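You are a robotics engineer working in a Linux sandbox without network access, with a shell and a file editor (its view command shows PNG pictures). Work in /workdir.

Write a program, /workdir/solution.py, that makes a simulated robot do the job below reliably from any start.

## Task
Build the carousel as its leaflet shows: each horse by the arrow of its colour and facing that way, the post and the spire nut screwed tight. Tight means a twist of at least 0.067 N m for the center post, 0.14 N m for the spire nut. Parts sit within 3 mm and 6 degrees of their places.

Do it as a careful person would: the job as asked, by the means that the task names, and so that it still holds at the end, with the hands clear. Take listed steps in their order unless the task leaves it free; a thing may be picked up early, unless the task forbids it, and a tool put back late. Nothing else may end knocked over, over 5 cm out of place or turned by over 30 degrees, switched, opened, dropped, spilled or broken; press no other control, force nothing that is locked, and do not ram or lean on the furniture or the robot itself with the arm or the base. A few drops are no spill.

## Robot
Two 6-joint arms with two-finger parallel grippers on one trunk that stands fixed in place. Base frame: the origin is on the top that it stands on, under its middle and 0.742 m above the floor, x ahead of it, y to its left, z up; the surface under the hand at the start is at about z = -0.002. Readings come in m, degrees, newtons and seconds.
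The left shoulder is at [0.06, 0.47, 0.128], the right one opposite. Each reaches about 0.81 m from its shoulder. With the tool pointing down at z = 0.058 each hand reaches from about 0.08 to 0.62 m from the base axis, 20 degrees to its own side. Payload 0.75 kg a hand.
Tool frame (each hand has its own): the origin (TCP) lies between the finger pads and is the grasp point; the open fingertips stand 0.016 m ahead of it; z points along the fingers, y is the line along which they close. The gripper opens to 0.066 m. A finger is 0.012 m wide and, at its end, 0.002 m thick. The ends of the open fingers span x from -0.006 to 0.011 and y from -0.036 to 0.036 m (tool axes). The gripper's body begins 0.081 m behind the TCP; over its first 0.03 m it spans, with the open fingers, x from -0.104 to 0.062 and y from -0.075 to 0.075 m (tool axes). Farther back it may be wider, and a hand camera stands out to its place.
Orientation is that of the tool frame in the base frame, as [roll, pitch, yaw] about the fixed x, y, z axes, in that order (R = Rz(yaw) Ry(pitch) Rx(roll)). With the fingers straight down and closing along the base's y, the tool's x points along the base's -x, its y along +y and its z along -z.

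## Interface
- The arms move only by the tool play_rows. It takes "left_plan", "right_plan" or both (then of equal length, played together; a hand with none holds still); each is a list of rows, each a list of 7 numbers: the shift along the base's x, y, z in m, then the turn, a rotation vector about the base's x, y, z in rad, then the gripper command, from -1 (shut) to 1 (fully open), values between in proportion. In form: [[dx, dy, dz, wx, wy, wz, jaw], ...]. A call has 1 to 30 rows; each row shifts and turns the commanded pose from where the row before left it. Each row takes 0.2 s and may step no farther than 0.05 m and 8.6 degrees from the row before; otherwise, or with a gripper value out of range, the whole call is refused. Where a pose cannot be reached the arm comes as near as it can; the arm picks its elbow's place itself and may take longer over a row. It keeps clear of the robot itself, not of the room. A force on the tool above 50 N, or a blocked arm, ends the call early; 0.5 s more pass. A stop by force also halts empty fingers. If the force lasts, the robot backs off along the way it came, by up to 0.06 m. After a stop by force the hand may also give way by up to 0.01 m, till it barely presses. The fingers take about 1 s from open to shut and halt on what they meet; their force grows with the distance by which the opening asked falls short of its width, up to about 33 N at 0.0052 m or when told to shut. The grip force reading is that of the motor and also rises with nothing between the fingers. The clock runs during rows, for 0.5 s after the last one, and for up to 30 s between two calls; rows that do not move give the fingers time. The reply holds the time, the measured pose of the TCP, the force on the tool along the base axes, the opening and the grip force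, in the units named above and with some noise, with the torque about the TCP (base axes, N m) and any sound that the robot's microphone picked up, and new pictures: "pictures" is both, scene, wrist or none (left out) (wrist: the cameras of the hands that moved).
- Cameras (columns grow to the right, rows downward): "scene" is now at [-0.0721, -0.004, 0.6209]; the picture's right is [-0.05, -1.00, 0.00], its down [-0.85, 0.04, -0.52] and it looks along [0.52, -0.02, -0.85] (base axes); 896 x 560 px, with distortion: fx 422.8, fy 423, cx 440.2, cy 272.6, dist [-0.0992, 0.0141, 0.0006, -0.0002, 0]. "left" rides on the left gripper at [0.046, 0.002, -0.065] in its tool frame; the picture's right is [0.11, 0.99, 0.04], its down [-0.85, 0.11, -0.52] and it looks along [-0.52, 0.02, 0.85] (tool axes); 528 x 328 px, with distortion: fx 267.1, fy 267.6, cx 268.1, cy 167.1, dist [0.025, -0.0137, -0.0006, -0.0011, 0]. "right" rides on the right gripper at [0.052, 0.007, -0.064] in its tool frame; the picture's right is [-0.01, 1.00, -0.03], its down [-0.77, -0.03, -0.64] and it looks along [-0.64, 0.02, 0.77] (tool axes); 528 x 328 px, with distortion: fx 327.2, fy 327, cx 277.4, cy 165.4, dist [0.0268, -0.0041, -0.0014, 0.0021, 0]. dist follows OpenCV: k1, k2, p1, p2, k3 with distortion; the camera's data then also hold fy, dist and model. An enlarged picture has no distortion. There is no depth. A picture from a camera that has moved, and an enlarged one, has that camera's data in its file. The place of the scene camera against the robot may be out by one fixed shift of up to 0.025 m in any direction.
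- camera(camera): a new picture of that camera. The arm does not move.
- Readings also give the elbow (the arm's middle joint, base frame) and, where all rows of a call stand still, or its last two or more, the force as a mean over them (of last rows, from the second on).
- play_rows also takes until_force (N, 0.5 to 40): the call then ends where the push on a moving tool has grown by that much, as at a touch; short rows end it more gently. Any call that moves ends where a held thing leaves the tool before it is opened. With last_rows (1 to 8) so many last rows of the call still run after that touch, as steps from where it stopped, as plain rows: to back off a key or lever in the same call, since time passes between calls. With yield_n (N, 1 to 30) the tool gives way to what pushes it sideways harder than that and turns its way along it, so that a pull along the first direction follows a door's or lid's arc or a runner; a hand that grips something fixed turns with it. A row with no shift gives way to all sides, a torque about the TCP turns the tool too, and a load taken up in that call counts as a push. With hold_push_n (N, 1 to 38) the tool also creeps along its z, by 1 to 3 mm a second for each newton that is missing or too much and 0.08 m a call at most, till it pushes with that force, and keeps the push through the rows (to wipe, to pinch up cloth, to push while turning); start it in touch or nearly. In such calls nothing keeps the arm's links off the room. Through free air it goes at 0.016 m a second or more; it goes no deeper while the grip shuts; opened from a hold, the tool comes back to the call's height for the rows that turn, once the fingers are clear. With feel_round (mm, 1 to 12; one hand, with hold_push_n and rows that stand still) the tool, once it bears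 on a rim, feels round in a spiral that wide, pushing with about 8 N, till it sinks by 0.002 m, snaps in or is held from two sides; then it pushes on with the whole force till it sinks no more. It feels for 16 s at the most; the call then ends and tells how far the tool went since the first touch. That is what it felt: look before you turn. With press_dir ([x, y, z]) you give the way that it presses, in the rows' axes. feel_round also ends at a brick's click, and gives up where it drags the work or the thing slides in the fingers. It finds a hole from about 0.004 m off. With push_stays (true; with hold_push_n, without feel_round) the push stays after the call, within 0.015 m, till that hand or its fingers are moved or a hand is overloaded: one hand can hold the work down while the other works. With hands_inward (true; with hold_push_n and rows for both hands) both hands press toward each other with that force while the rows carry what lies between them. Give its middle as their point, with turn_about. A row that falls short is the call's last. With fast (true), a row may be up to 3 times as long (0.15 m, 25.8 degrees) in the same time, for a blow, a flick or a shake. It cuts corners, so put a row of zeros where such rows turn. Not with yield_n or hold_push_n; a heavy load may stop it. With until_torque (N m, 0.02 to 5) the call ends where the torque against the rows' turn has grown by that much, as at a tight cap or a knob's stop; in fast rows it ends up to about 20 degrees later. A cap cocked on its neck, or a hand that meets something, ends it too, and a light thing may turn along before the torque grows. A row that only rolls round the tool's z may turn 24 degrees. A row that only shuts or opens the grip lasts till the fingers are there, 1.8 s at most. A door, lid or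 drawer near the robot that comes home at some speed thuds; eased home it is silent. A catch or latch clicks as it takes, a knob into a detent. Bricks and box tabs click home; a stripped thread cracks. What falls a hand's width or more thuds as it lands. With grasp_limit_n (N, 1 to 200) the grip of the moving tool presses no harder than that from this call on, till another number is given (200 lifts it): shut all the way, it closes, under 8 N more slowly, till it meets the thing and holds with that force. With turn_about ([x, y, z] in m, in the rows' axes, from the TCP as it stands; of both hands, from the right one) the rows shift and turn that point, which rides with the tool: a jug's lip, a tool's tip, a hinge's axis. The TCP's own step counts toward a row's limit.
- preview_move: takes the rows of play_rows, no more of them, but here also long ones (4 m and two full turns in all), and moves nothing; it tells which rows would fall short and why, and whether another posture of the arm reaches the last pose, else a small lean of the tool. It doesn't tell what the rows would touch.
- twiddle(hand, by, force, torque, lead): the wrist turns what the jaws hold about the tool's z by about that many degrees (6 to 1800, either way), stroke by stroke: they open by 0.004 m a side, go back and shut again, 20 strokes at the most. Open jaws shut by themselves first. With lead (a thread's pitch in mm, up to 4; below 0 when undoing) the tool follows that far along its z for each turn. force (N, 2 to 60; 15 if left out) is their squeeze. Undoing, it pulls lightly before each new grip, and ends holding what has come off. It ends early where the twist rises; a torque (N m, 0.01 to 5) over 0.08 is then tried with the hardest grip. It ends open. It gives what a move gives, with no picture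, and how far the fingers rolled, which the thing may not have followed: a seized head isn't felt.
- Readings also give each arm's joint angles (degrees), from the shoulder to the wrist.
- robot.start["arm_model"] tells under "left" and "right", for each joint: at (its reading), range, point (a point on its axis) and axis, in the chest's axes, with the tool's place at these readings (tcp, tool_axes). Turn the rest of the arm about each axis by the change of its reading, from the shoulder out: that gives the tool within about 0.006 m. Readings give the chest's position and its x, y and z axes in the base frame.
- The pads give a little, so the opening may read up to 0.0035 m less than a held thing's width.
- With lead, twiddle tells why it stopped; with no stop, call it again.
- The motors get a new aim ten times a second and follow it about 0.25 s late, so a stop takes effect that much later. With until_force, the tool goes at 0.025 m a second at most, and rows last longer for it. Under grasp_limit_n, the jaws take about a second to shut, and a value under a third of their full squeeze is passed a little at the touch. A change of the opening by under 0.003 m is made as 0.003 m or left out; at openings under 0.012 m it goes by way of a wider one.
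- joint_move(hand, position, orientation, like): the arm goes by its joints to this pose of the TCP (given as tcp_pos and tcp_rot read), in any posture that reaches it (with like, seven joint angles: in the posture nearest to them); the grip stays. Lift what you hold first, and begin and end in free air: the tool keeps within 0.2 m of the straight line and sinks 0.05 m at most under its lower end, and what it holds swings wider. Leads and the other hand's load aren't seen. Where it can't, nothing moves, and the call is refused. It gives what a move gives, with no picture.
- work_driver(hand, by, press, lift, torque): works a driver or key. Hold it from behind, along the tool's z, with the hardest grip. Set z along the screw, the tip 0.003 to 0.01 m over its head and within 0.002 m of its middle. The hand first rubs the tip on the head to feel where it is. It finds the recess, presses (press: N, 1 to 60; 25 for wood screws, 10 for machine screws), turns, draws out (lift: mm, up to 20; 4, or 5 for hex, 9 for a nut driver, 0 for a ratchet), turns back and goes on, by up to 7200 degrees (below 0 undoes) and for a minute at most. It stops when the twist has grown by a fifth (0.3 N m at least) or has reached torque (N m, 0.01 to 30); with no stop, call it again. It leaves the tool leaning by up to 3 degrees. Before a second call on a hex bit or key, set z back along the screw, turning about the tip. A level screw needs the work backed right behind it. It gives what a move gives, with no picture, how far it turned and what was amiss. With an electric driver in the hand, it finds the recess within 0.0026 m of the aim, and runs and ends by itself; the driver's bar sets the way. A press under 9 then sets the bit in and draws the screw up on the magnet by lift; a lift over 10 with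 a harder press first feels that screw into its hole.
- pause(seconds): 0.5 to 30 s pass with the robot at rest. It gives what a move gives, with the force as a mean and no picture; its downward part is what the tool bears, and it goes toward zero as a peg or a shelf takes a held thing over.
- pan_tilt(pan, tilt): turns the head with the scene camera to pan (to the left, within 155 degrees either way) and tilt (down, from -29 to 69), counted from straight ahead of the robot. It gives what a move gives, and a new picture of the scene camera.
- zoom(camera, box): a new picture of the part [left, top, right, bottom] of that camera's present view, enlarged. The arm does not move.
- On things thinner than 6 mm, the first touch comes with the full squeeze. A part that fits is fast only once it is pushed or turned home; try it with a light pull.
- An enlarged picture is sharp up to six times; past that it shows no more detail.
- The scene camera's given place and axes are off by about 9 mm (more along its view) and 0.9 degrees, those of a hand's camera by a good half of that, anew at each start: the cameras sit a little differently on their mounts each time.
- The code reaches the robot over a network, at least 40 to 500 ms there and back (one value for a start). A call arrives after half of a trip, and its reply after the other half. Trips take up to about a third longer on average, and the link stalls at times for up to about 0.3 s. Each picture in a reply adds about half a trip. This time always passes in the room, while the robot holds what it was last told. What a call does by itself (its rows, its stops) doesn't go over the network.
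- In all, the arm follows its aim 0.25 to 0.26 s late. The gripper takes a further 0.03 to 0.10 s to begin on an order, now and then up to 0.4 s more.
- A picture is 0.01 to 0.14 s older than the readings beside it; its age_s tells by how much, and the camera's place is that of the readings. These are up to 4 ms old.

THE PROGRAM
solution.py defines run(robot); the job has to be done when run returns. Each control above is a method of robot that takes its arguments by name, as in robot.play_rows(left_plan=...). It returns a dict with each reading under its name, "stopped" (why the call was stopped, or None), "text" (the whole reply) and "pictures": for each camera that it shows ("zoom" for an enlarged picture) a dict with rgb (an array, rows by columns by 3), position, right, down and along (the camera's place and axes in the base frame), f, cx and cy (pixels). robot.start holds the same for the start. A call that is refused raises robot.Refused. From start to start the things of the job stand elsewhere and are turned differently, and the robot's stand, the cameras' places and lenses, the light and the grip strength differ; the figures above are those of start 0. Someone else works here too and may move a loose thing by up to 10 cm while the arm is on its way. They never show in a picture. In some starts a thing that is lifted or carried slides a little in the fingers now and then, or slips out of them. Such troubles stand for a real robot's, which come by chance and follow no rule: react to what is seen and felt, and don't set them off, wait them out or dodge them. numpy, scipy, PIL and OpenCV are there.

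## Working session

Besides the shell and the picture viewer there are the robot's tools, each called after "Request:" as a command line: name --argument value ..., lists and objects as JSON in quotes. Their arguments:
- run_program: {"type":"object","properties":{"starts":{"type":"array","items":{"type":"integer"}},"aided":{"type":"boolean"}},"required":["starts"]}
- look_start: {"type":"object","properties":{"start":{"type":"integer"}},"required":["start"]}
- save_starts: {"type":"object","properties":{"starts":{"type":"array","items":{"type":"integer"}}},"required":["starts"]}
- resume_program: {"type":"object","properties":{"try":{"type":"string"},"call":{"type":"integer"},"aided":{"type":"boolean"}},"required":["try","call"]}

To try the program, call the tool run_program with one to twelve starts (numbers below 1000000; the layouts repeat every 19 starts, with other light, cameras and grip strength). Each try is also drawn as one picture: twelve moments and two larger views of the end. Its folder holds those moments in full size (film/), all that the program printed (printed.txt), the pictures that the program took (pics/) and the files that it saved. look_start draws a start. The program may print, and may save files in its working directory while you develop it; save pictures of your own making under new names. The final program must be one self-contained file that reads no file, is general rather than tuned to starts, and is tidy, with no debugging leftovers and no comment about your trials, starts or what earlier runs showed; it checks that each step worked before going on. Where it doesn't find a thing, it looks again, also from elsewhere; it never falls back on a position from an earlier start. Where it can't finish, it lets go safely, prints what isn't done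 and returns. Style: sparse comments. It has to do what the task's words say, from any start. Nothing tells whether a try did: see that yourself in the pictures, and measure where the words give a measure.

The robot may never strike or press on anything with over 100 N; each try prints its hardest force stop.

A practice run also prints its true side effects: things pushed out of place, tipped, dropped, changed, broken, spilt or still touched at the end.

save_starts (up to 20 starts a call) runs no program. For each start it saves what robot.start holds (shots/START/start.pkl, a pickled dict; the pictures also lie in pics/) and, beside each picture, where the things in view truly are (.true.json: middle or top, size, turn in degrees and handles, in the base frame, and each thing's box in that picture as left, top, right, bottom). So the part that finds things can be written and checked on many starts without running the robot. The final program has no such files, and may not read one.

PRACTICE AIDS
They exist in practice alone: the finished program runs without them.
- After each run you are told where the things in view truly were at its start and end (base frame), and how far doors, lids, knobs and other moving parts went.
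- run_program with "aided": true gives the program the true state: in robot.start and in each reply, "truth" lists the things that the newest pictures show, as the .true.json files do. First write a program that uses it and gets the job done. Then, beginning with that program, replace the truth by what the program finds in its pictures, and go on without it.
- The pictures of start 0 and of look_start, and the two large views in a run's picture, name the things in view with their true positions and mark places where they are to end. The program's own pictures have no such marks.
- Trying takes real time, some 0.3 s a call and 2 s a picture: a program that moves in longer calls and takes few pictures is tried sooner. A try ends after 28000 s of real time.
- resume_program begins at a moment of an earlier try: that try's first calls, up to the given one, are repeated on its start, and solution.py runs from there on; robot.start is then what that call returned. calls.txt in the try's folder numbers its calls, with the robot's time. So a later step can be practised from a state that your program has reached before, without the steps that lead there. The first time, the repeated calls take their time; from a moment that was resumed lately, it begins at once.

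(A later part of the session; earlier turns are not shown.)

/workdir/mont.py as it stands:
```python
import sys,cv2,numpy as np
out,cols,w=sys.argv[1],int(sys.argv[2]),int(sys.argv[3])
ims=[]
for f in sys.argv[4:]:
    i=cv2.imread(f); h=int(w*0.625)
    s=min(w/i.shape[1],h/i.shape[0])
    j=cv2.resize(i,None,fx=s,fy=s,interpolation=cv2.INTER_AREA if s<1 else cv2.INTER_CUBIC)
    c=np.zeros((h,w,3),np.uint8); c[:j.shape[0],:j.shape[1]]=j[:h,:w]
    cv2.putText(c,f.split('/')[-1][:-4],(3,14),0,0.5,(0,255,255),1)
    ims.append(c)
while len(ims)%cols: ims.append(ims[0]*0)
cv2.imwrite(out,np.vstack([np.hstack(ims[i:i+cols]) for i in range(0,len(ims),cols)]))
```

View /workdir/v/a.png

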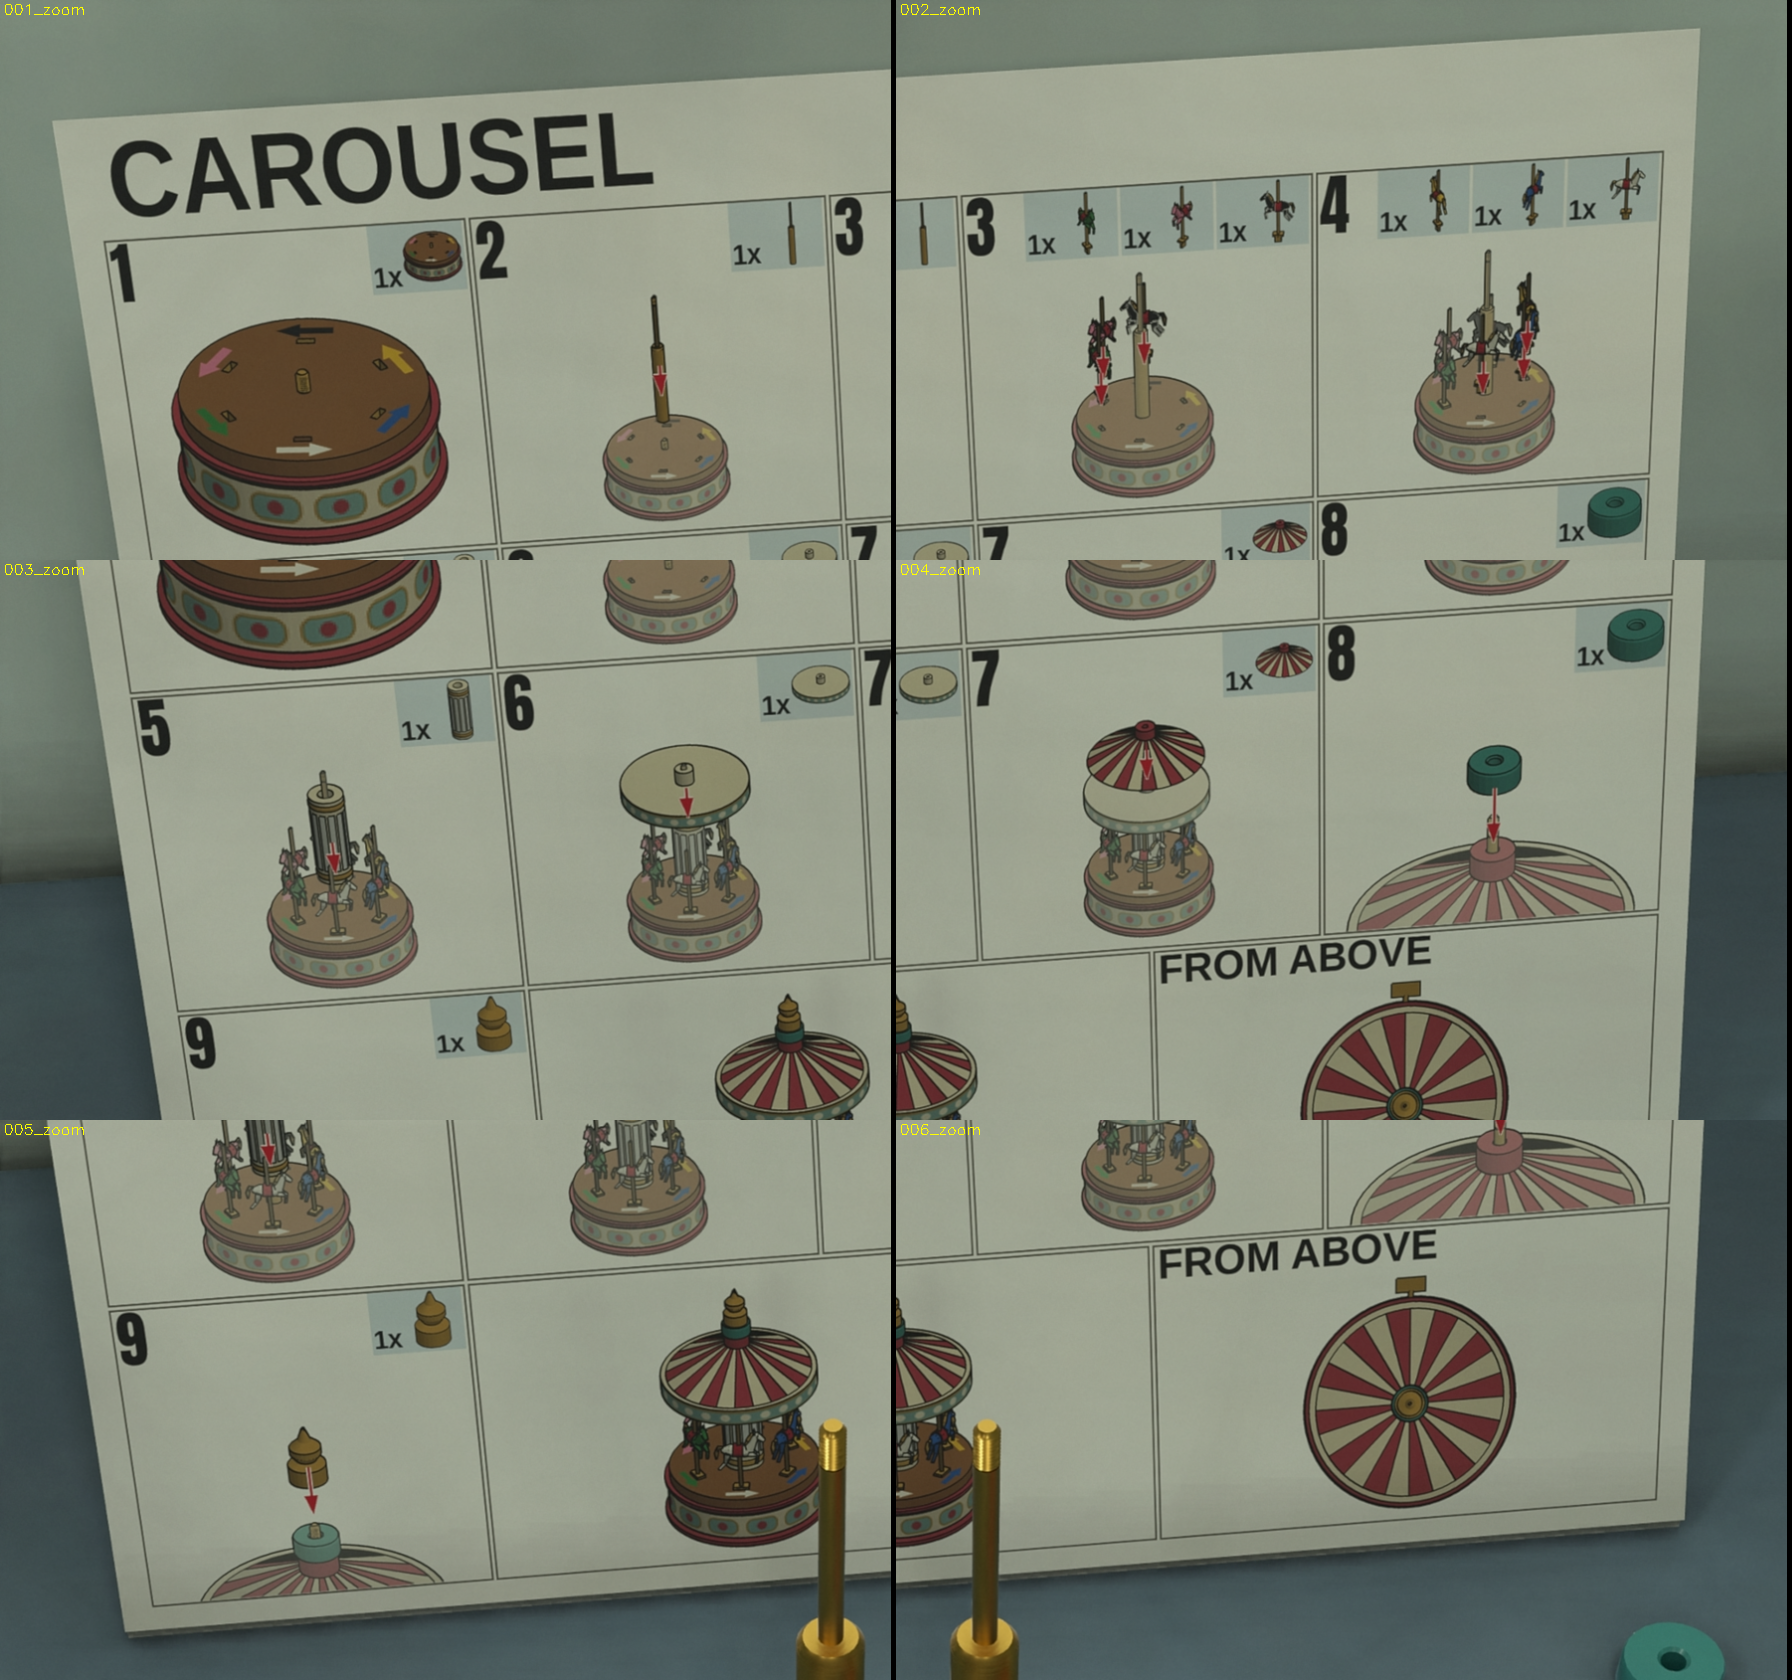

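View /workdir/v/b.png

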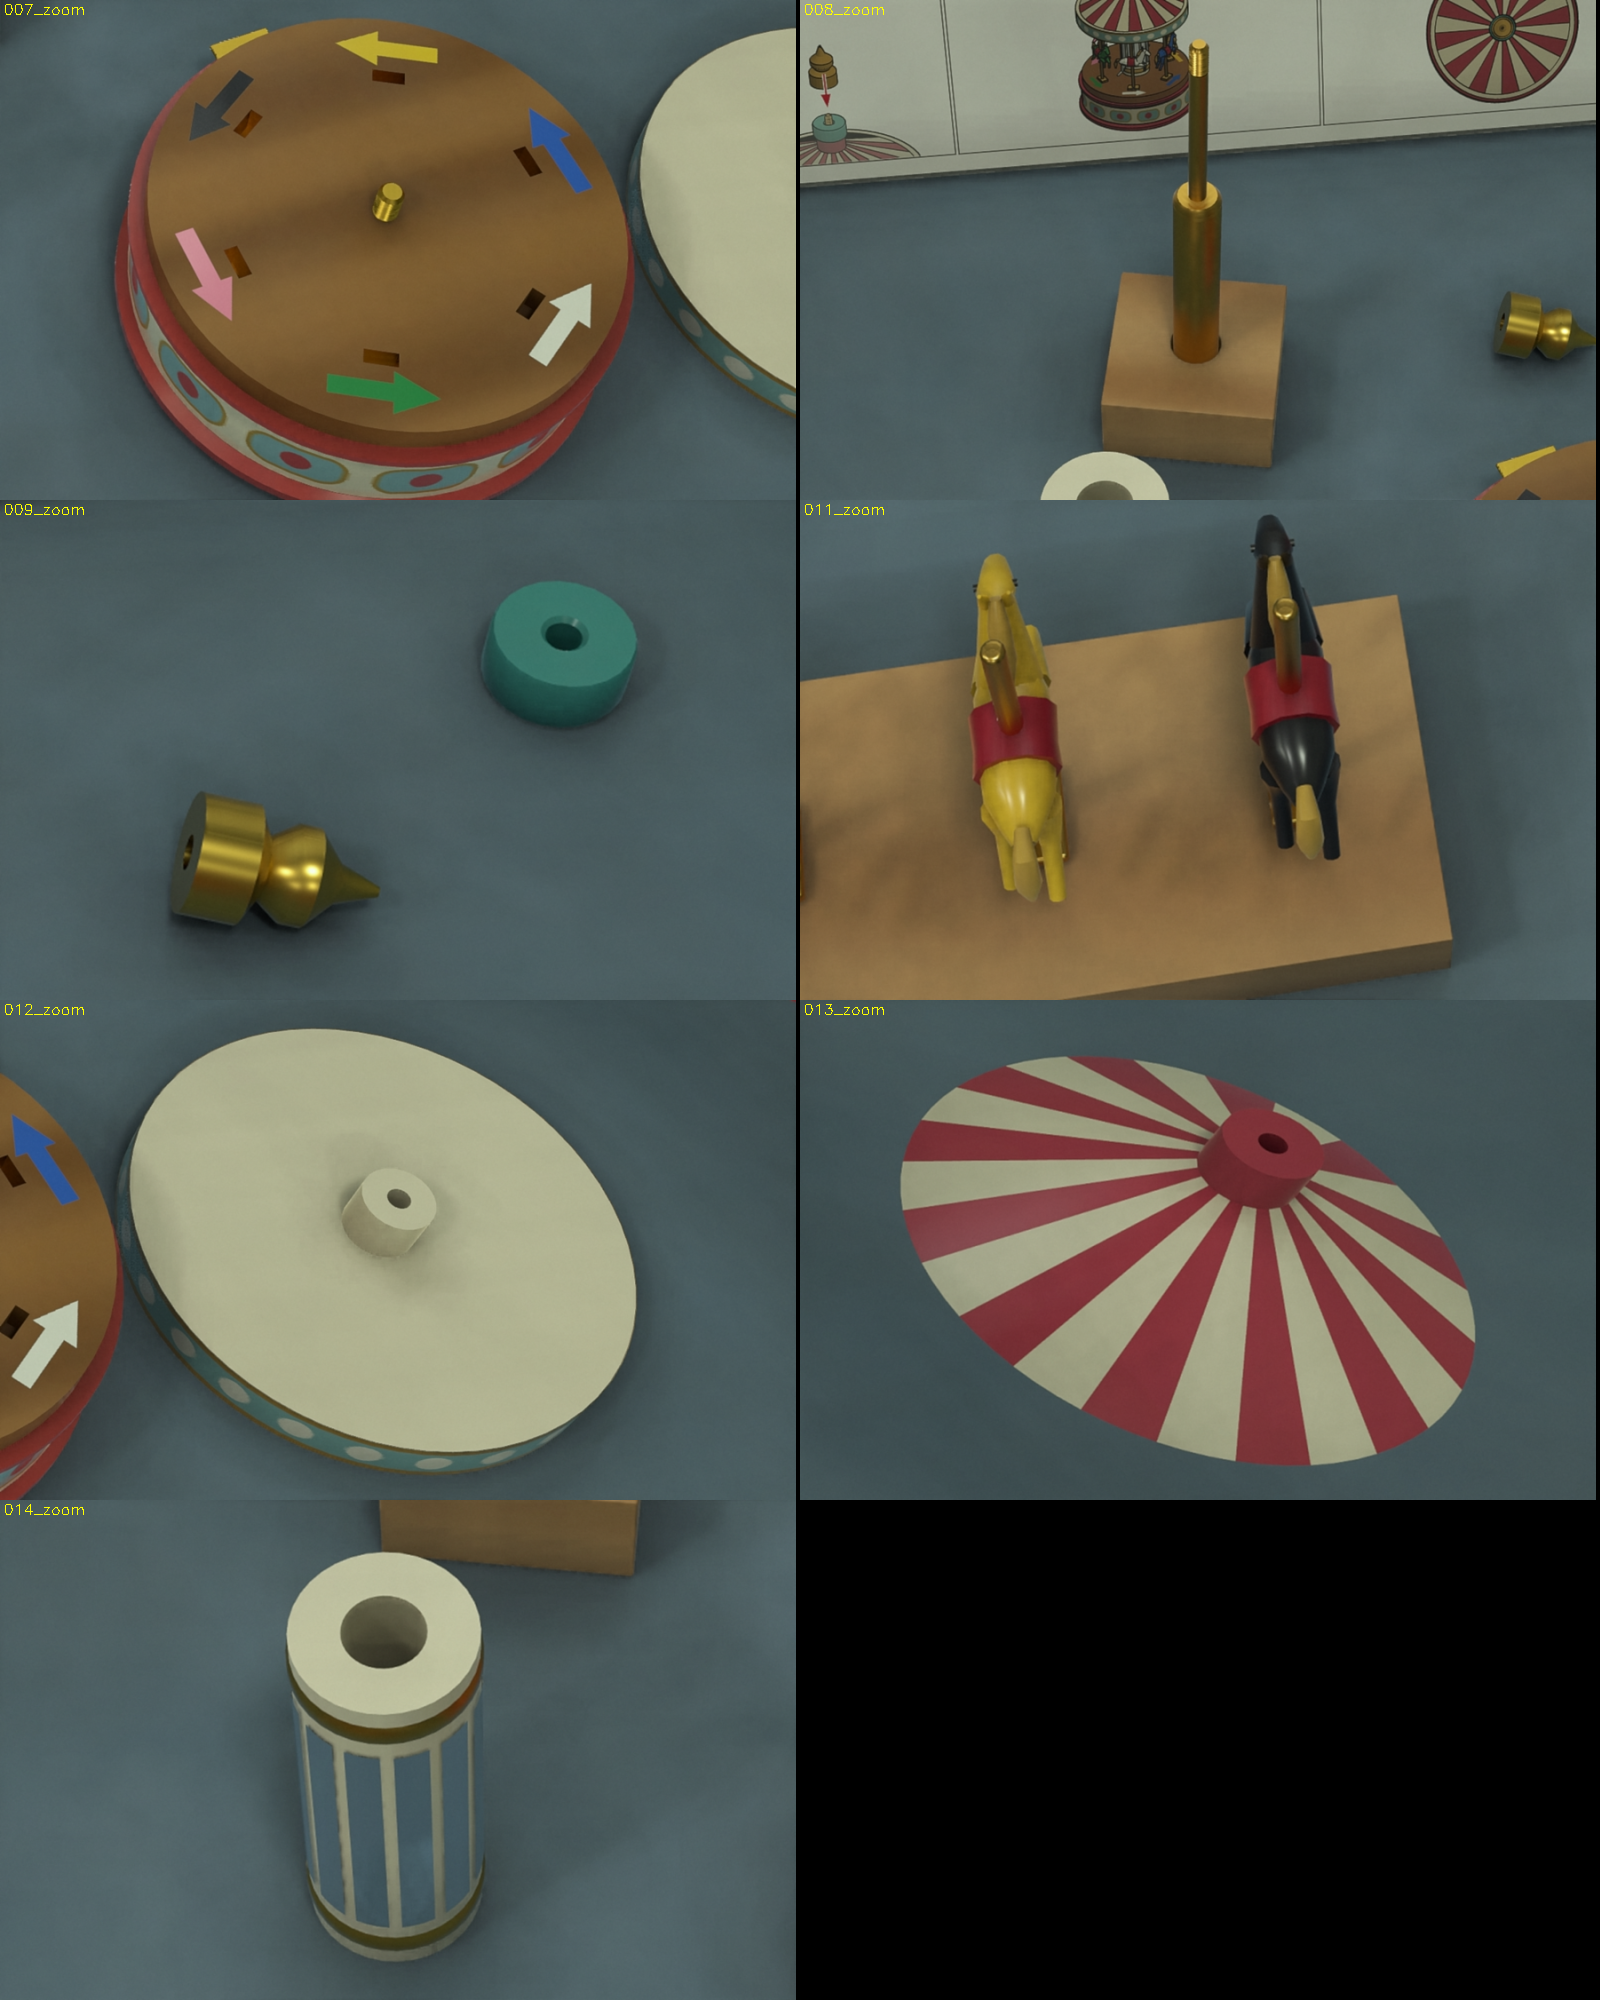

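```bash
cd /workdir
cat > solution.py <<'E'
import numpy as np, pickle, time
def run(robot):
    log=[]
    def go(rows,**k):
        t=time.time()
        r=robot.play_rows(left_plan=rows,**k)
        log.append((rows,k,{a:b for a,b in r.items() if a!='pictures'}))
        print(np.round(np.sum(rows,0)[:6]*[1e3,1e3,1e3,57.3,57.3,57.3],1),r['time_s'],r['left_tcp_pos'],r['left_tcp_rot'],r['left_joint angles'],r['left_force'],r['left_finger_gap'],r['stopped'],round(time.time()-t,2))
        return r
    Z=[0,0,0,0,0,0,1]
    r=go([Z]); print(r['text'])
    go([Z]); go([Z])
    for ax in range(3):
        for s in [1]*6+[-1]*12+[1]*6:
            d=list(Z); d[ax]=s*0.002
            go([d])
    for s in [1]*5+[-1]*10+[1]*5:
        d=list(Z); d[5]=s*0.0175
        go([d])
    print(robot.preview_move(left_plan=[[0.2,-0.2,0,0,0,0,1]]))
    pickle.dump(log,open('log.pkl','wb'))
E
```

```text
(no output)
```

Request:
run_program --starts '[0]'

```text
start 0: the program ran to its end; ended at 74 s after 96 calls; force stops 0; side effects: none; picture: runs/003_start0/film.png
truly, at the start (base frame, m): carousel base middle [0.336, 0.009, 0.034], turned -102.0 degrees; white carousel horse middle [0.153, 0.357, 0.056], turned 9.0 degrees; blue carousel horse middle [0.183, 0.171, 0.056], turned 9.0 degrees; yellow carousel horse middle [0.161, 0.311, 0.056], turned 9.0 degrees; black carousel horse middle [0.19, 0.124, 0.056], turned 9.0 degrees; pink carousel horse middle [0.168, 0.264, 0.056], turned 9.0 degrees; green carousel horse middle [0.175, 0.217, 0.056], turned 9.0 degrees; mirror drum middle [0.35, 0.308, 0.051], turned -136.0 degrees; ceiling disc middle [0.325, -0.194, 0.015], turned -78.0 degrees; striped canopy middle [0.317, -0.417, 0.021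], turned 33.0 degrees; canopy collar middle [0.494, -0.195, 0.004], turned 9.0 degrees; center post middle [0.289, 0.183, 0.093], turned 150.0 degrees; spire nut middle [0.469, -0.127, 0.009], turned 145.0 degrees; post holder middle [0.289, 0.183, 0.014], turned -92.0 degrees; horse holder middle [0.17, 0.24, 0.008], turned -81.0 degrees; carousel leaflet middle [0.632, -0.068, 0.127], turned -80.0 degrees
truly, at the end (base frame, m): carousel base middle [0.336, 0.009, 0.034], turned -102.0 degrees; white carousel horse middle [0.153, 0.357, 0.056], turned 9.0 degrees; blue carousel horse middle [0.183, 0.171, 0.056], turned 9.0 degrees; yellow carousel horse middle [0.161, 0.311, 0.056], turned 9.0 degrees; black carousel horse middle [0.19, 0.124, 0.056], turned 9.0 degrees; pink carousel horse middle [0.168, 0.264, 0.056], turned 9.0 degrees; green carousel horse middle [0.175, 0.217, 0.056], turned 9.0 degrees; mirror drum middle [0.35, 0.308, 0.051], turned -136.0 degrees; ceiling disc middle [0.325, -0.194, 0.015], turned -78.0 degrees; striped canopy middle [0.317, -0.417, 0.021], turned 33.0 degrees; canopy collar middle [0.494, -0.195, 0.004], turned 9.0 degrees; center post middle [0.289, 0.183, 0.093], turned 150.0 degrees; spire nut middle [0.469, -0.127, 0.009], turned 145.0 degrees; post holder middle [0.289, 0.183, 0.014], turned -92.0 degrees; horse holder middle [0.17, 0.24, 0.008], turned -81.0 degrees; carousel leaflet middle [0.632, -0.068, 0.127], turned -80.0 degrees
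] [10.7, -13.1, 4.6] 0.0659 None 0.33
[ 0.  0.  0.  0.  0. -1.] 63.4 [0.3254, 0.1403, 0.2248] [178.6, -1.1, -176.8] [51.1, 13.9, 0.0, 72.3, 0.1, 95.5, 54.3] [6.3, -8.9, 2.2] 0.0659 None 0.32
[ 0.  0.  0.  0.  0. -1.] 64.2 [0.3254, 0.1403, 0.2248] [178.6, -1.1, -177.7] [51.1, 13.9, 0.0, 72.3, 0.1, 95.5, 53.4] [2.8, -4.2, -1.5] 0.0659 None 0.32
[ 0.  0.  0.  0.  0. -1.] 64.9 [0.3254, 0.1403, 0.2248] [178.6, -1.1, -178.7] [51.1, 13.9, 0.0, 72.3, 0.1, 95.5, 52.4] [2.6, -5.1, -2.2] 0.0659 None 0.32
[ 0.  0.  0.  0.  0. -1.] 65.7 [0.3254, 0.1403, 0.2248] [178.7, -1.2, -179.9] [51.1, 13.9, 0.0, 72.3, 0.1, 95.5, 51.2] [4.1, -4.5, -3.6] 0.0659 None 0.62
[ 0.  0.  0.  0.  0. -1.] 66.5 [0.3253, 0.1404, 0.2248] [178.7, -1.2, 179.2] [51.1, 13.9, 0.0, 72.3, 0.1, 95.5, 50.3] [3.3, -3.5, -2.4] 0.0659 None 0.32
[ 0.  0.  0.  0.  0. -1.] 67.2 [0.3253, 0.1404, 0.2248] [178.7, -1.2, 178.1] [51.1, 13.9, 0.0, 72.3, 0.1, 95.6, 49.2] [2.4, -4.2, -1.8] 0.0659 None 0.31
[ 0.  0.  0.  0.  0. -1.] 68.0 [0.3253, 0.1404, 0.2248] [178.7, -1.2, 177.2] [51.1, 13.9, 0.0, 72.3, 0.1, 95.6, 48.3] [3.3, -4.7, -3.0] 0.0659 None 0.33
[ 0.  0.  0.  0.  0. -1.] 68.8 [0.3253, 0.1404, 0.2248] [178.7, -1.3, 176.2] [51.1, 13.9, 0.0, 72.3, 0.1, 95.6, 47.2] [3.7, -3.7, -2.5] 0.0659 None 0.32
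[ 0.  0.  0.  0.  0. -1.] 69.6 [0.3253, 0.1404, 0.2248] [178.8, -1.3, 175.3] [51.1, 13.9, 0.0, 72.3, 0.1, 95.6, 46.3] [2.6, -4.8, -2.5] 0.0659 None 0.32
[0. 0. 0. 0. 0. 1.] 70.3 [0.3253, 0.1404, 0.2248] [178.7, -1.3, 175.5] [51.1, 13.9, 0.0, 72.3, 0.1, 95.6, 46.6] [3.6, -3.1, -2.6] 0.0659 None 0.31
[0. 0. 0. 0. 0. 1.] 71.1 [0.3246, 0.1414, 0.2247] [178.5, -1.5, 176.5] [51.1, 13.9, 0.0, 72.3, 0.1, 95.9, 47.6] [0.5, 0.2, -5.2] 0.0659 None 0.61
[0. 0. 0. 0. 0. 1.] 71.9 [0.3246, 0.1415, 0.2247] [178.5, -1.5, 177.7] [51.1, 13.9, 0.0, 72.3, 0.2, 95.9, 48.8] [-0.6, -0.5, -4.7] 0.0659 None 0.31
[0. 0. 0. 0. 0. 1.] 72.6 [0.3253, 0.1417, 0.2247] [178.3, -1.3, 178.7] [51.1, 13.9, 0.0, 72.3, -0.1, 95.9, 49.7] [1.1, -2.3, -3.8] 0.0659 None 0.31
[0. 0. 0. 0. 0. 1.] 73.4 [0.3248, 0.1414, 0.2247] [178.4, -1.5, 179.3] [51.1, 13.9, 0.0, 72.3, 0.2, 95.9, 50.3] [0.3, -0.4, -5.1] 0.0659 None 0.36
{'stopped': None, 'text': 'left hand would fall short: row 1 (row 1: the arm is stretched; short by 0.183 m and 0.0 degrees; no clear posture reaches the last pose from here)', 'left hand would fall short': 'row 1 (row 1: the arm is stretched; short by 0.183 m and 0.0 degrees; no clear posture reaches the last pose from here)', 'pictures': {}}
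```

```bash
cd /workdir; d=$(ls -d runs/* | tail -1); ls $d; cat $d/printed.txt | sed 's/  */ /g' | head -100 | cut -c1-170
```

```text
calls.txt
film
film.png
log.pkl
pics
printed.txt
solution.py
[0. 0. 0. 0. 0. 0.] 0.8 [0.3247, 0.1423, 0.2331] [179.4, -0.5, 179.9] [51.1, 12.9, 0.0, 72.2, 0.0, 95.7, 51.0] [2.8, -3.0, 3.9] 0.0659 None 0.35
time_s: 0.8
left_tcp_pos: [0.3247, 0.1423, 0.2331]
left_tcp_rot: [179.4, -0.5, 179.9]
left_force: [2.8, -3.0, 3.9]
left_mean force: [2.44, -2.57, 2.93]
left_torque: [0.2, 0.21, -0.05]
left_finger_gap: 0.0659
left_finger_force: 0.0
left_joint angles: [51.1, 12.9, 0.0, 72.2, 0.0, 95.7, 51.0]
left_elbow: [0.1389, 0.3732, 0.4068]
right_tcp_pos: [0.3271, -0.137, 0.2339]
right_tcp_rot: [-179.5, -0.4, -179.9]
right_force: [-4.8, -4.8, -3.7]
right_mean force: [-3.22, -3.59, -3.16]
right_torque: [0.06, -0.19, -0.05]
right_finger_gap: 0.0659
right_finger_force: 0.0
right_joint angles: [51.3, 14.0, 0.0, 70.4, 0.0, 96.2, 51.2]
right_elbow: [0.142, -0.3678, 0.4051]
left joints allow a turn about the tool's z of: [220.0, -120.0]
chest position: [0.0001, -0.0001, 0.1281]
chest axes: [[1.0, 0.0, 0.0], [0.0, 1.0, 0.0], [0.0, 0.0, 1.0]]
head pan, tilt: [-2.6, 58.6]
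[0. 0. 0. 0. 0. 0.] 1.6 [0.3247, 0.1423, 0.2331] [179.4, -0.5, 179.9] [51.1, 12.9, 0.0, 72.2, 0.0, 95.7, 51.0] [3.2, -2.3, 2.4] 0.0659 None 0.33
[0. 0. 0. 0. 0. 0.] 2.3 [0.3247, 0.1423, 0.2331] [179.4, -0.5, 179.9] [51.1, 12.9, 0.0, 72.2, 0.0, 95.7, 51.0] [3.3, -3.7, 3.6] 0.0659 None 0.31
[2. 0. 0. 0. 0. 0.] 3.1 [0.3247, 0.1423, 0.2331] [179.4, -0.5, 179.9] [51.1, 12.9, 0.0, 72.2, 0.0, 95.7, 51.0] [-0.7, -1.3, 1.1] 0.0659 None 0.32
[2. 0. 0. 0. 0. 0.] 3.9 [0.3255, 0.1433, 0.2333] [179.4, -0.5, 180.0] [50.9, 12.9, 0.0, 72.2, 0.0, 95.7, 50.8] [-6.6, 6.6, -5.1] 0.0659 None 0.33
[2. 0. 0. 0. 0. 0.] 4.7 [0.3272, 0.1436, 0.2344] [179.6, -0.3, -180.0] [50.7, 12.9, 0.0, 72.0, 0.0, 95.7, 50.6] [-11.6, 12.7, -8.7] 0.0659 None 0.32
[2. 0. 0. 0. 0. 0.] 5.4 [0.3297, 0.1436, 0.2362] [179.6, -0.3, -180.0] [50.4, 13.2, 0.0, 71.3, 0.0, 96.1, 50.4] [-11.3, 13.2, -8.8] 0.0659 None 0.33
[2. 0. 0. 0. 0. 0.] 6.2 [0.3318, 0.1434, 0.2351] [179.5, -0.4, -180.0] [50.2, 13.6, 0.0, 70.8, 0.0, 96.2, 50.2] [-11.6, 13.1, -9.3] 0.0659 None 0.67
[2. 0. 0. 0. 0. 0.] 7.0 [0.3341, 0.1439, 0.236] [179.5, -0.4, -180.0] [50.0, 13.8, 0.0, 70.3, 0.0, 96.5, 50.0] [-12.6, 13.3, -10.0] 0.0659 None 0.35
[-2. 0. 0. 0. 0. 0.] 7.7 [0.3343, 0.1436, 0.2359] [179.5, -0.4, -180.0] [50.0, 13.9, 0.0, 70.2, 0.0, 96.5, 50.0] [-1.7, 2.1, 0.2] 0.0659 None 0.34
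[-2. 0. 0. 0. 0. 0.] 8.5 [0.334, 0.1434, 0.2358] [179.5, -0.4, -180.0] [50.0, 13.9, 0.0, 70.2, 0.0, 96.5, 50.0] [6.2, -5.5, 7.1] 0.0659 None 0.33
[-2. 0. 0. 0. 0. 0.] 9.3 [0.3315, 0.143, 0.2333] [179.2, -0.6, 179.9] [50.3, 13.9, 0.0, 70.7, 0.0, 96.4, 50.2] [7.9, -8.2, 8.3] 0.0659 None 0.34
[-2. 0. 0. 0. 0. 0.] 10.1 [0.3306, 0.143, 0.2308] [179.0, -0.8, 179.9] [50.4, 13.9, 0.0, 71.2, 0.0, 96.2, 50.3] [10.1, -11.0, 7.3] 0.0659 None 0.34
[-2. 0. 0. 0. 0. 0.] 10.8 [0.3284, 0.142, 0.2294] [178.8, -0.9, 179.9] [50.7, 13.9, 0.0, 71.5, 0.0, 96.1, 50.6] [10.6, -10.1, 7.3] 0.0659 None 0.33
[-2. 0. 0. 0. 0. 0.] 11.6 [0.327, 0.1419, 0.2265] [178.6, -1.2, 179.9] [50.9, 13.9, 0.0, 72.0, 0.0, 96.0, 50.7] [12.7, -14.2, 7.4] 0.0659 None 0.65
[-2. 0. 0. 0. 0. 0.] 12.4 [0.3252, 0.1413, 0.2255] [178.4, -1.2, 179.9] [51.1, 13.9, 0.0, 72.2, 0.0, 95.9, 51.0] [12.6, -14.6, 7.4] 0.0659 None 0.34
[-2. 0. 0. 0. 0. 0.] 13.1 [0.3224, 0.1418, 0.2259] [178.5, -1.2, 179.9] [51.3, 13.5, 0.0, 72.8, 0.0, 95.8, 51.2] [13.2, -15.4, 7.8] 0.0659 None 0.36
[-2. 0. 0. 0. 0. 0.] 13.9 [0.3214, 0.1412, 0.2257] [178.5, -1.2, 179.9] [51.5, 13.4, 0.0, 72.9, 0.0, 95.7, 51.4] [14.4, -15.3, 7.4] 0.0659 None 0.35
[-2. 0. 0. 0. 0. 0.] 14.7 [0.3188, 0.1418, 0.2267] [178.5, -1.2, 179.9] [51.7, 13.0, 0.0, 73.3, 0.0, 95.7, 51.6] [13.1, -15.1, 7.5] 0.0659 None 0.36
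[-2. 0. 0. 0. 0. 0.] 15.4 [0.3167, 0.1409, 0.2265] [178.5, -1.2, 179.9] [52.0, 12.9, 0.0, 73.5, 0.0, 95.6, 51.9] [13.8, -15.5, 7.6] 0.0659 None 0.34
[-2. 0. 0. 0. 0. 0.] 16.2 [0.3153, 0.1413, 0.2264] [178.4, -1.2, 179.9] [52.2, 12.7, 0.0, 73.9, 0.0, 95.5, 52.0] [12.4, -15.8, 7.8] 0.0659 None 0.34
[2. 0. 0. 0. 0. 0.] 17.0 [0.3153, 0.1413, 0.2264] [178.4, -1.2, 179.9] [52.2, 12.6, 0.0, 73.9, 0.0, 95.5, 52.0] [7.7, -11.2, 4.8] 0.0659 None 0.66
[2. 0. 0. 0. 0. 0.] 17.8 [0.3155, 0.1415, 0.2264] [178.4, -1.2, 179.9] [52.1, 12.6, 0.0, 73.9, 0.0, 95.5, 52.0] [-2.7, 1.2, -5.2] 0.0659 None 0.34
[2. 0. 0. 0. 0. 0.] 18.5 [0.3174, 0.142, 0.2273] [178.6, -1.1, -180.0] [51.9, 12.6, 0.0, 73.7, 0.0, 95.5, 51.9] [-5.9, 5.0, -8.0] 0.0659 None 0.34
[2. 0. 0. 0. 0. 0.] 19.3 [0.319, 0.1424, 0.2287] [178.8, -0.9, -180.0] [51.6, 12.6, 0.0, 73.4, 0.0, 95.5, 51.6] [-5.9, 7.7, -8.6] 0.0659 None 0.35
[2. 0. 0. 0. 0. 0.] 20.1 [0.3212, 0.1431, 0.2297] [179.0, -0.8, 180.0] [51.4, 12.6, 0.0, 73.2, 0.0, 95.5, 51.4] [-6.9, 8.5, -9.8] 0.0659 None 0.37
[2. 0. 0. 0. 0. 0.] 20.8 [0.3224, 0.1428, 0.2322] [179.2, -0.6, 180.0] [51.2, 12.6, 0.0, 72.7, 0.0, 95.6, 51.2] [-9.7, 10.3, -9.9] 0.0659 None 0.37
[0. 2. 0. 0. 0. 0.] 21.6 [0.3236, 0.1438, 0.2324] [179.2, -0.6, 180.0] [51.0, 12.6, 0.0, 72.7, 0.0, 95.7, 51.0] [-0.7, -0.6, -1.8] 0.0659 None 0.36
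[0. 2. 0. 0. 0. 0.] 22.4 [0.3241, 0.1442, 0.2324] [179.2, -0.6, 180.0] [51.0, 12.6, 0.0, 72.7, 0.0, 95.7, 50.9] [6.6, -10.7, 6.9] 0.0659 None 0.66
[0. 2. 0. 0. 0. 0.] 23.1 [0.3248, 0.1458, 0.2312] [179.1, -0.7, -179.9] [50.8, 12.6, 0.0, 72.9, 0.0, 95.7, 50.8] [8.2, -11.3, 7.1] 0.0659 None 0.35
[0. 2. 0. 0. 0. 0.] 23.9 [0.3257, 0.1483, 0.2291] [178.7, -1.0, -179.9] [50.5, 12.6, 0.0, 73.4, 0.0, 95.6, 50.5] [10.5, -13.8, 7.8] 0.0659 None 0.35
[0. 2. 0. 0. 0. 0.] 24.7 [0.3256, 0.1501, 0.226] [178.5, -1.3, -179.9] [50.3, 12.6, 0.0, 74.0, 0.0, 95.4, 50.3] [12.7, -15.6, 7.5] 0.0659 None 0.37
[0. 2. 0. 0. 0. 0.] 25.4 [0.3259, 0.1513, 0.226] [178.5, -1.2, 180.0] [50.2, 12.4, 0.0, 74.3, 0.0, 95.3, 50.1] [11.3, -16.5, 7.0] 0.0659 None 0.34
[ 0. -2. 0. 0. 0. 0.] 26.2 [0.3262, 0.1516, 0.2263] [178.5, -1.2, -179.9] [50.1, 12.3, 0.0, 74.3, 0.0, 95.3, 50.1] [3.0, -4.6, -0.8] 0.0659 None 0.34
[ 0. -2. 0. 0. 0. 0.] 27.0 [0.3259, 0.1514, 0.2263] [178.5, -1.2, 180.0] [50.2, 12.3, 0.0, 74.3, 0.0, 95.3, 50.1] [-3.0, 5.6, -8.5] 0.0659 None 0.34
[ 0. -2. 0. 0. 0. 0.] 27.8 [0.325, 0.1501, 0.2275] [178.7, -1.1, 179.9] [50.4, 12.3, 0.0, 74.1, 0.0, 95.3, 50.2] [-4.4, 6.3, -8.7] 0.0659 None 0.64
[ 0. -2. 0. 0. 0. 0.] 28.5 [0.324, 0.1476, 0.2293] [178.9, -0.9, 179.9] [50.7, 12.3, 0.0, 73.8, 0.0, 95.3, 50.5] [-5.6, 8.3, -9.9] 0.0659 None 0.35
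[ 0. -2. 0. 0. 0. 0.] 29.3 [0.3237, 0.1462, 0.2326] [179.2, -0.6, 179.9] [50.8, 12.3, 0.0, 73.2, 0.0, 95.6, 50.7] [-7.8, 10.9, -8.9] 0.0659 None 0.35
[ 0. -2. 0. 0. 0. 0.] 30.1 [0.324, 0.1449, 0.2356] [179.5, -0.4, 179.9] [50.9, 12.3, 0.0, 72.6, 0.0, 95.7, 50.8] [-11.3, 13.9, -10.0] 0.0659 None 0.35
[ 0. -2. 0. 0. 0. 0.] 30.8 [0.3235, 0.1438, 0.2354] [179.5, -0.4, 179.9] [51.1, 12.4, 0.0, 72.4, 0.0, 95.8, 50.9] [-10.3, 14.7, -9.1] 0.0659 None 0.34
[ 0. -2. 0. 0. 0. 0.] 31.6 [0.3243, 0.1412, 0.2356] [179.6, -0.3, 179.9] [51.2, 12.9, 0.0, 71.7, 0.0, 96.0, 51.1] [-10.8, 14.7, -9.4] 0.0659 None 0.34
[ 0. -2. 0. 0. 0. 0.] 32.4 [0.3234, 0.1398, 0.2356] [179.5, -0.4, 179.9] [51.4, 13.1, 0.0, 71.4, 0.0, 96.1, 51.3] [-10.3, 14.8, -9.2] 0.0659 None 0.34
[ 0. -2. 0. 0. 0. 0.] 33.2 [0.3238, 0.1373, 0.2354] [179.5, -0.4, 179.9] [51.6, 13.6, 0.0, 70.8, 0.0, 96.2, 51.4] [-10.6, 15.1, -9.9] 0.0659 None 0.66
[ 0. -2. 0. 0. 0. 0.] 33.9 [0.3235, 0.1351, 0.2353] [179.5, -0.4, 179.9] [51.8, 13.9, 0.0, 70.4, 0.0, 96.4, 51.6] [-11.3, 15.1, -9.9] 0.0659 None 0.35
[ 0. -2. 0. 0. 0. 0.] 34.7 [0.3243, 0.1329, 0.2352] [179.5, -0.4, 179.9] [51.9, 14.3, 0.0, 69.7, 0.0, 96.6, 51.8] [-10.2, 15.1, -9.6] 0.0659 None 0.34
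[0. 2. 0. 0. 0. 0.] 35.5 [0.3241, 0.1328, 0.2353] [179.5, -0.4, 179.9] [51.9, 14.3, 0.0, 69.7, 0.0, 96.6, 51.8] [-2.8, 3.6, -1.1] 0.0659 None 0.35
[0. 2. 0. 0. 0. 0.] 36.2 [0.3242, 0.1329, 0.2352] [179.5, -0.4, 179.9] [51.9, 14.3, 0.0, 69.7, 0.0, 96.6, 51.8] [4.6, -7.7, 6.7] 0.0659 None 0.34
[0. 2. 0. 0. 0. 0.] 37.0 [0.3247, 0.1349, 0.2319] [179.1, -0.7, 180.0] [51.7, 14.3, 0.0, 70.4, 0.0, 96.4, 51.7] [7.4, -9.2, 6.5] 0.0659 None 0.34
[0. 2. 0. 0. 0. 0.] 37.8 [0.3243, 0.1362, 0.2286] [178.8, -0.9, 180.0] [51.6, 14.3, 0.0, 71.0, 0.0, 96.2, 51.6] [9.2, -13.4, 7.7] 0.0659 None 0.33
[0. 2. 0. 0. 0. 0.] 38.5 [0.3246, 0.1374, 0.2275] [178.7, -1.0, 180.0] [51.5, 14.3, 0.0, 71.2, 0.0, 96.1, 51.5] [10.9, -14.9, 7.5] 0.0659 None 0.61
[0. 2. 0. 0. 0. 0.] 39.3 [0.325, 0.1389, 0.2254] [178.4, -1.2, 180.0] [51.3, 14.3, 0.0, 71.7, 0.0, 96.0, 51.3] [12.2, -16.7, 7.0] 0.0659 None 0.34
[0. 0. 2. 0. 0. 0.] 40.1 [0.3249, 0.1394, 0.2251] [178.4, -1.3, -180.0] [51.3, 14.3, 0.0, 71.8, 0.0, 96.1, 51.3] [2.6, -5.4, -3.1] 0.0659 None 0.33
[0. 0. 2. 0. 0. 0.] 40.9 [0.3242, 0.1407, 0.2253] [178.1, -1.5, 180.0] [51.3, 14.3, 0.0, 71.8, 0.0, 96.4, 51.3] [-1.0, 0.7, -9.1] 0.0659 None 0.33
[0. 0. 2. 0. 0. 0.] 41.6 [0.3241, 0.1409, 0.2286] [178.1, -1.5, 180.0] [51.3, 14.3, 0.0, 71.2, 0.0, 97.1, 51.3] [-2.4, 0.8, -8.2] 0.0659 None 0.33
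[0. 0. 2. 0. 0. 0.] 42.4 [0.3249, 0.141, 0.2313] [178.2, -1.4, 180.0] [51.2, 14.2, 0.0, 70.6, 0.0, 97.4, 51.2] [-3.0, 2.3, -8.8] 0.0659 None 0.34
[0. 0. 2. 0. 0. 0.] 43.2 [0.3246, 0.141, 0.2329] [178.2, -1.4, 180.0] [51.2, 14.2, 0.0, 70.3, 0.0, 97.7, 51.1] [-3.5, 1.9, -8.7] 0.0659 None 0.33
[0. 0. 2. 0. 0. 0.] 43.9 [0.3247, 0.1412, 0.2356] [178.3, -1.4, -180.0] [51.2, 14.2, 0.0, 69.8, 0.0, 98.1, 51.1] [-2.6, 3.0, -9.1] 0.0659 None 0.63
[ 0. 0. -2. 0. 0. 0.] 44.7 [0.3248, 0.1411, 0.2357] [178.3, -1.3, -180.0] [51.2, 14.2, 0.0, 69.8, 0.0, 98.1, 51.1] [4.6, -6.0, 0.8] 0.0659 None 0.34
[ 0. 0. -2. 0. 0. 0.] 45.5 [0.3257, 0.14, 0.2356] [178.6, -1.1, -180.0] [51.2, 14.2, 0.0, 69.8, 0.0, 97.8, 51.1] [6.2, -9.3, 2.9] 0.0659 None 0.34
[ 0. 0. -2. 0. 0. 0.] 46.2 [0.3259, 0.1397, 0.234] [178.7, -1.0, 180.0] [51.2, 14.2, 0.0, 70.1, 0.0, 97.4, 51.1] [10.7, -13.5, 7.5] 0.0659 None 0.34
[ 0. 0. -2. 0. 0. 0.] 47.0 [0.3259, 0.1397, 0.2314] [178.6, -1.1, 180.0] [51.2, 14.3, 0.0, 70.6, 0.0, 97.0, 51.1] [10.9, -15.1, 6.9] 0.0659 None 0.34
[ 0. 0. -2. 0. 0. 0.] 47.8 [0.326, 0.1397, 0.2291] [178.5, -1.2, 180.0] [51.2, 14.3, 0.0, 71.0, 0.0, 96.6, 51.1] [10.9, -15.6, 8.7] 0.0659 None 0.34
[ 0. 0. -2. 0. 0. 0.] 48.6 [0.3258, 0.14, 0.2257] [178.4, -1.2, -180.0] [51.2, 14.3, 0.0, 71.7, 0.0, 96.1, 51.1] [13.0, -15.9, 7.7] 0.0659 None 0.34
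[ 0. 0. -2. 0. 0. 0.] 49.3 [0.3261, 0.1395, 0.2246] [178.5, -1.2, 180.0] [51.2, 14.2, 0.0, 71.9, 0.0, 95.7, 51.1] [11.7, -14.8, 7.0] 0.0659 None 0.64
[ 0. 0. -2. 0. 0. 0.] 50.1 [0.3257, 0.1399, 0.2218] [178.4, -1.3, -180.0] [51.2, 14.2, 0.0, 72.5, 0.0, 95.3, 51.1] [12.0, -15.8, 6.6] 0.0659 None 0.34
[ 0. 0. -2. 0. 0. 0.] 50.9 [0.3259, 0.14, 0.2198] [178.4, -1.3, -180.0] [51.2, 14.2, 0.0, 72.9, 0.0, 95.0, 51.1] [11.8, -15.8, 7.1] 0.0659 None 0.34
[ 0. 0. -2. 0. 0. 0.] 51.6 [0.3258, 0.1398, 0.2174] [178.4, -1.2, 180.0] [51.2, 14.2, 0.0, 73.4, 0.0, 94.5, 51.1] [12.0, -16.7, 7.5] 0.0659 None 0.34
[ 0. 0. -2. 0. 0. 0.] 52.4 [0.3255, 0.14, 0.2156] [178.4, -1.2, 180.0] [51.2, 14.1, 0.0, 73.8, 0.0, 94.1, 51.1] [11.1, -16.2, 6.2] 0.0659 None 0.33
[ 0. 0. -2. 0. 0. 0.] 53.2 [0.3256, 0.1403, 0.2136] [178.4, -1.3, -180.0] [51.2, 14.1, 0.0, 74.3, 0.0, 93.7, 51.1] [12.5, -16.5, 6.9] 0.0659 None 0.35
[0. 0. 2. 0. 0. 0.] 54.0 [0.3254, 0.1405, 0.2135] [178.4, -1.2, 180.0] [51.2, 14.0, 0.0, 74.4, 0.0, 93.6, 51.1] [10.7, -12.9, 3.3] 0.0659 None 0.33
[0. 0. 2. 0. 0. 0.] 54.7 [0.3248, 0.1411, 0.2134] [178.2, -1.4, -180.0] [51.2, 14.0, 0.0, 74.4, 0.0, 93.9, 51.1] [1.0, -1.9, -5.5] 0.0659 None 0.62
[0. 0. 2. 0. 0. 0.] 55.5 [0.3245, 0.1415, 0.2161] [178.2, -1.4, -180.0] [51.2, 14.0, 0.0, 73.9, 0.0, 94.5, 51.1] [-2.0, 2.2, -9.6] 0.0659 None 0.35
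[0. 0. 2. 0. 0. 0.] 56.3 [0.3246, 0.1414, 0.2176] [178.2, -1.5, -180.0] [51.2, 14.0, 0.0, 73.6, 0.0, 94.7, 51.1] [-1.8, 2.2, -8.7] 0.0659 None 0.34
[0. 0. 2. 0. 0. 0.] 57.0 [0.3244, 0.1414, 0.2204] [178.2, -1.4, 180.0] [51.2, 14.0, 0.0, 73.1, 0.0, 95.2, 51.1] [-2.1, 2.9, -8.4] 0.0659 None 0.34
[0. 0. 2. 0. 0. 0.] 57.8 [0.3249, 0.1409, 0.223] [178.3, -1.3, 180.0] [51.2, 14.0, 0.0, 72.6, 0.0, 95.6, 51.1] [-3.2, 4.3, -9.3] 0.0659 None 0.35
[0. 0. 0. 0. 0. 1.] 58.6 [0.3253, 0.1413, 0.2231] [178.4, -1.4, -179.3] [51.0, 14.0, 0.0, 72.6, 0.1, 95.6, 51.7] [-3.3, 3.3, -8.9] 0.0659 None 0.37
[0. 0. 0. 0. 0. 1.] 59.4 [0.3253, 0.1412, 0.2232] [178.4, -1.4, -178.6] [51.0, 14.0, 0.0, 72.5, 0.2, 95.6, 52.3] [-2.9, 2.5, -9.1] 0.0659 None 0.37
```

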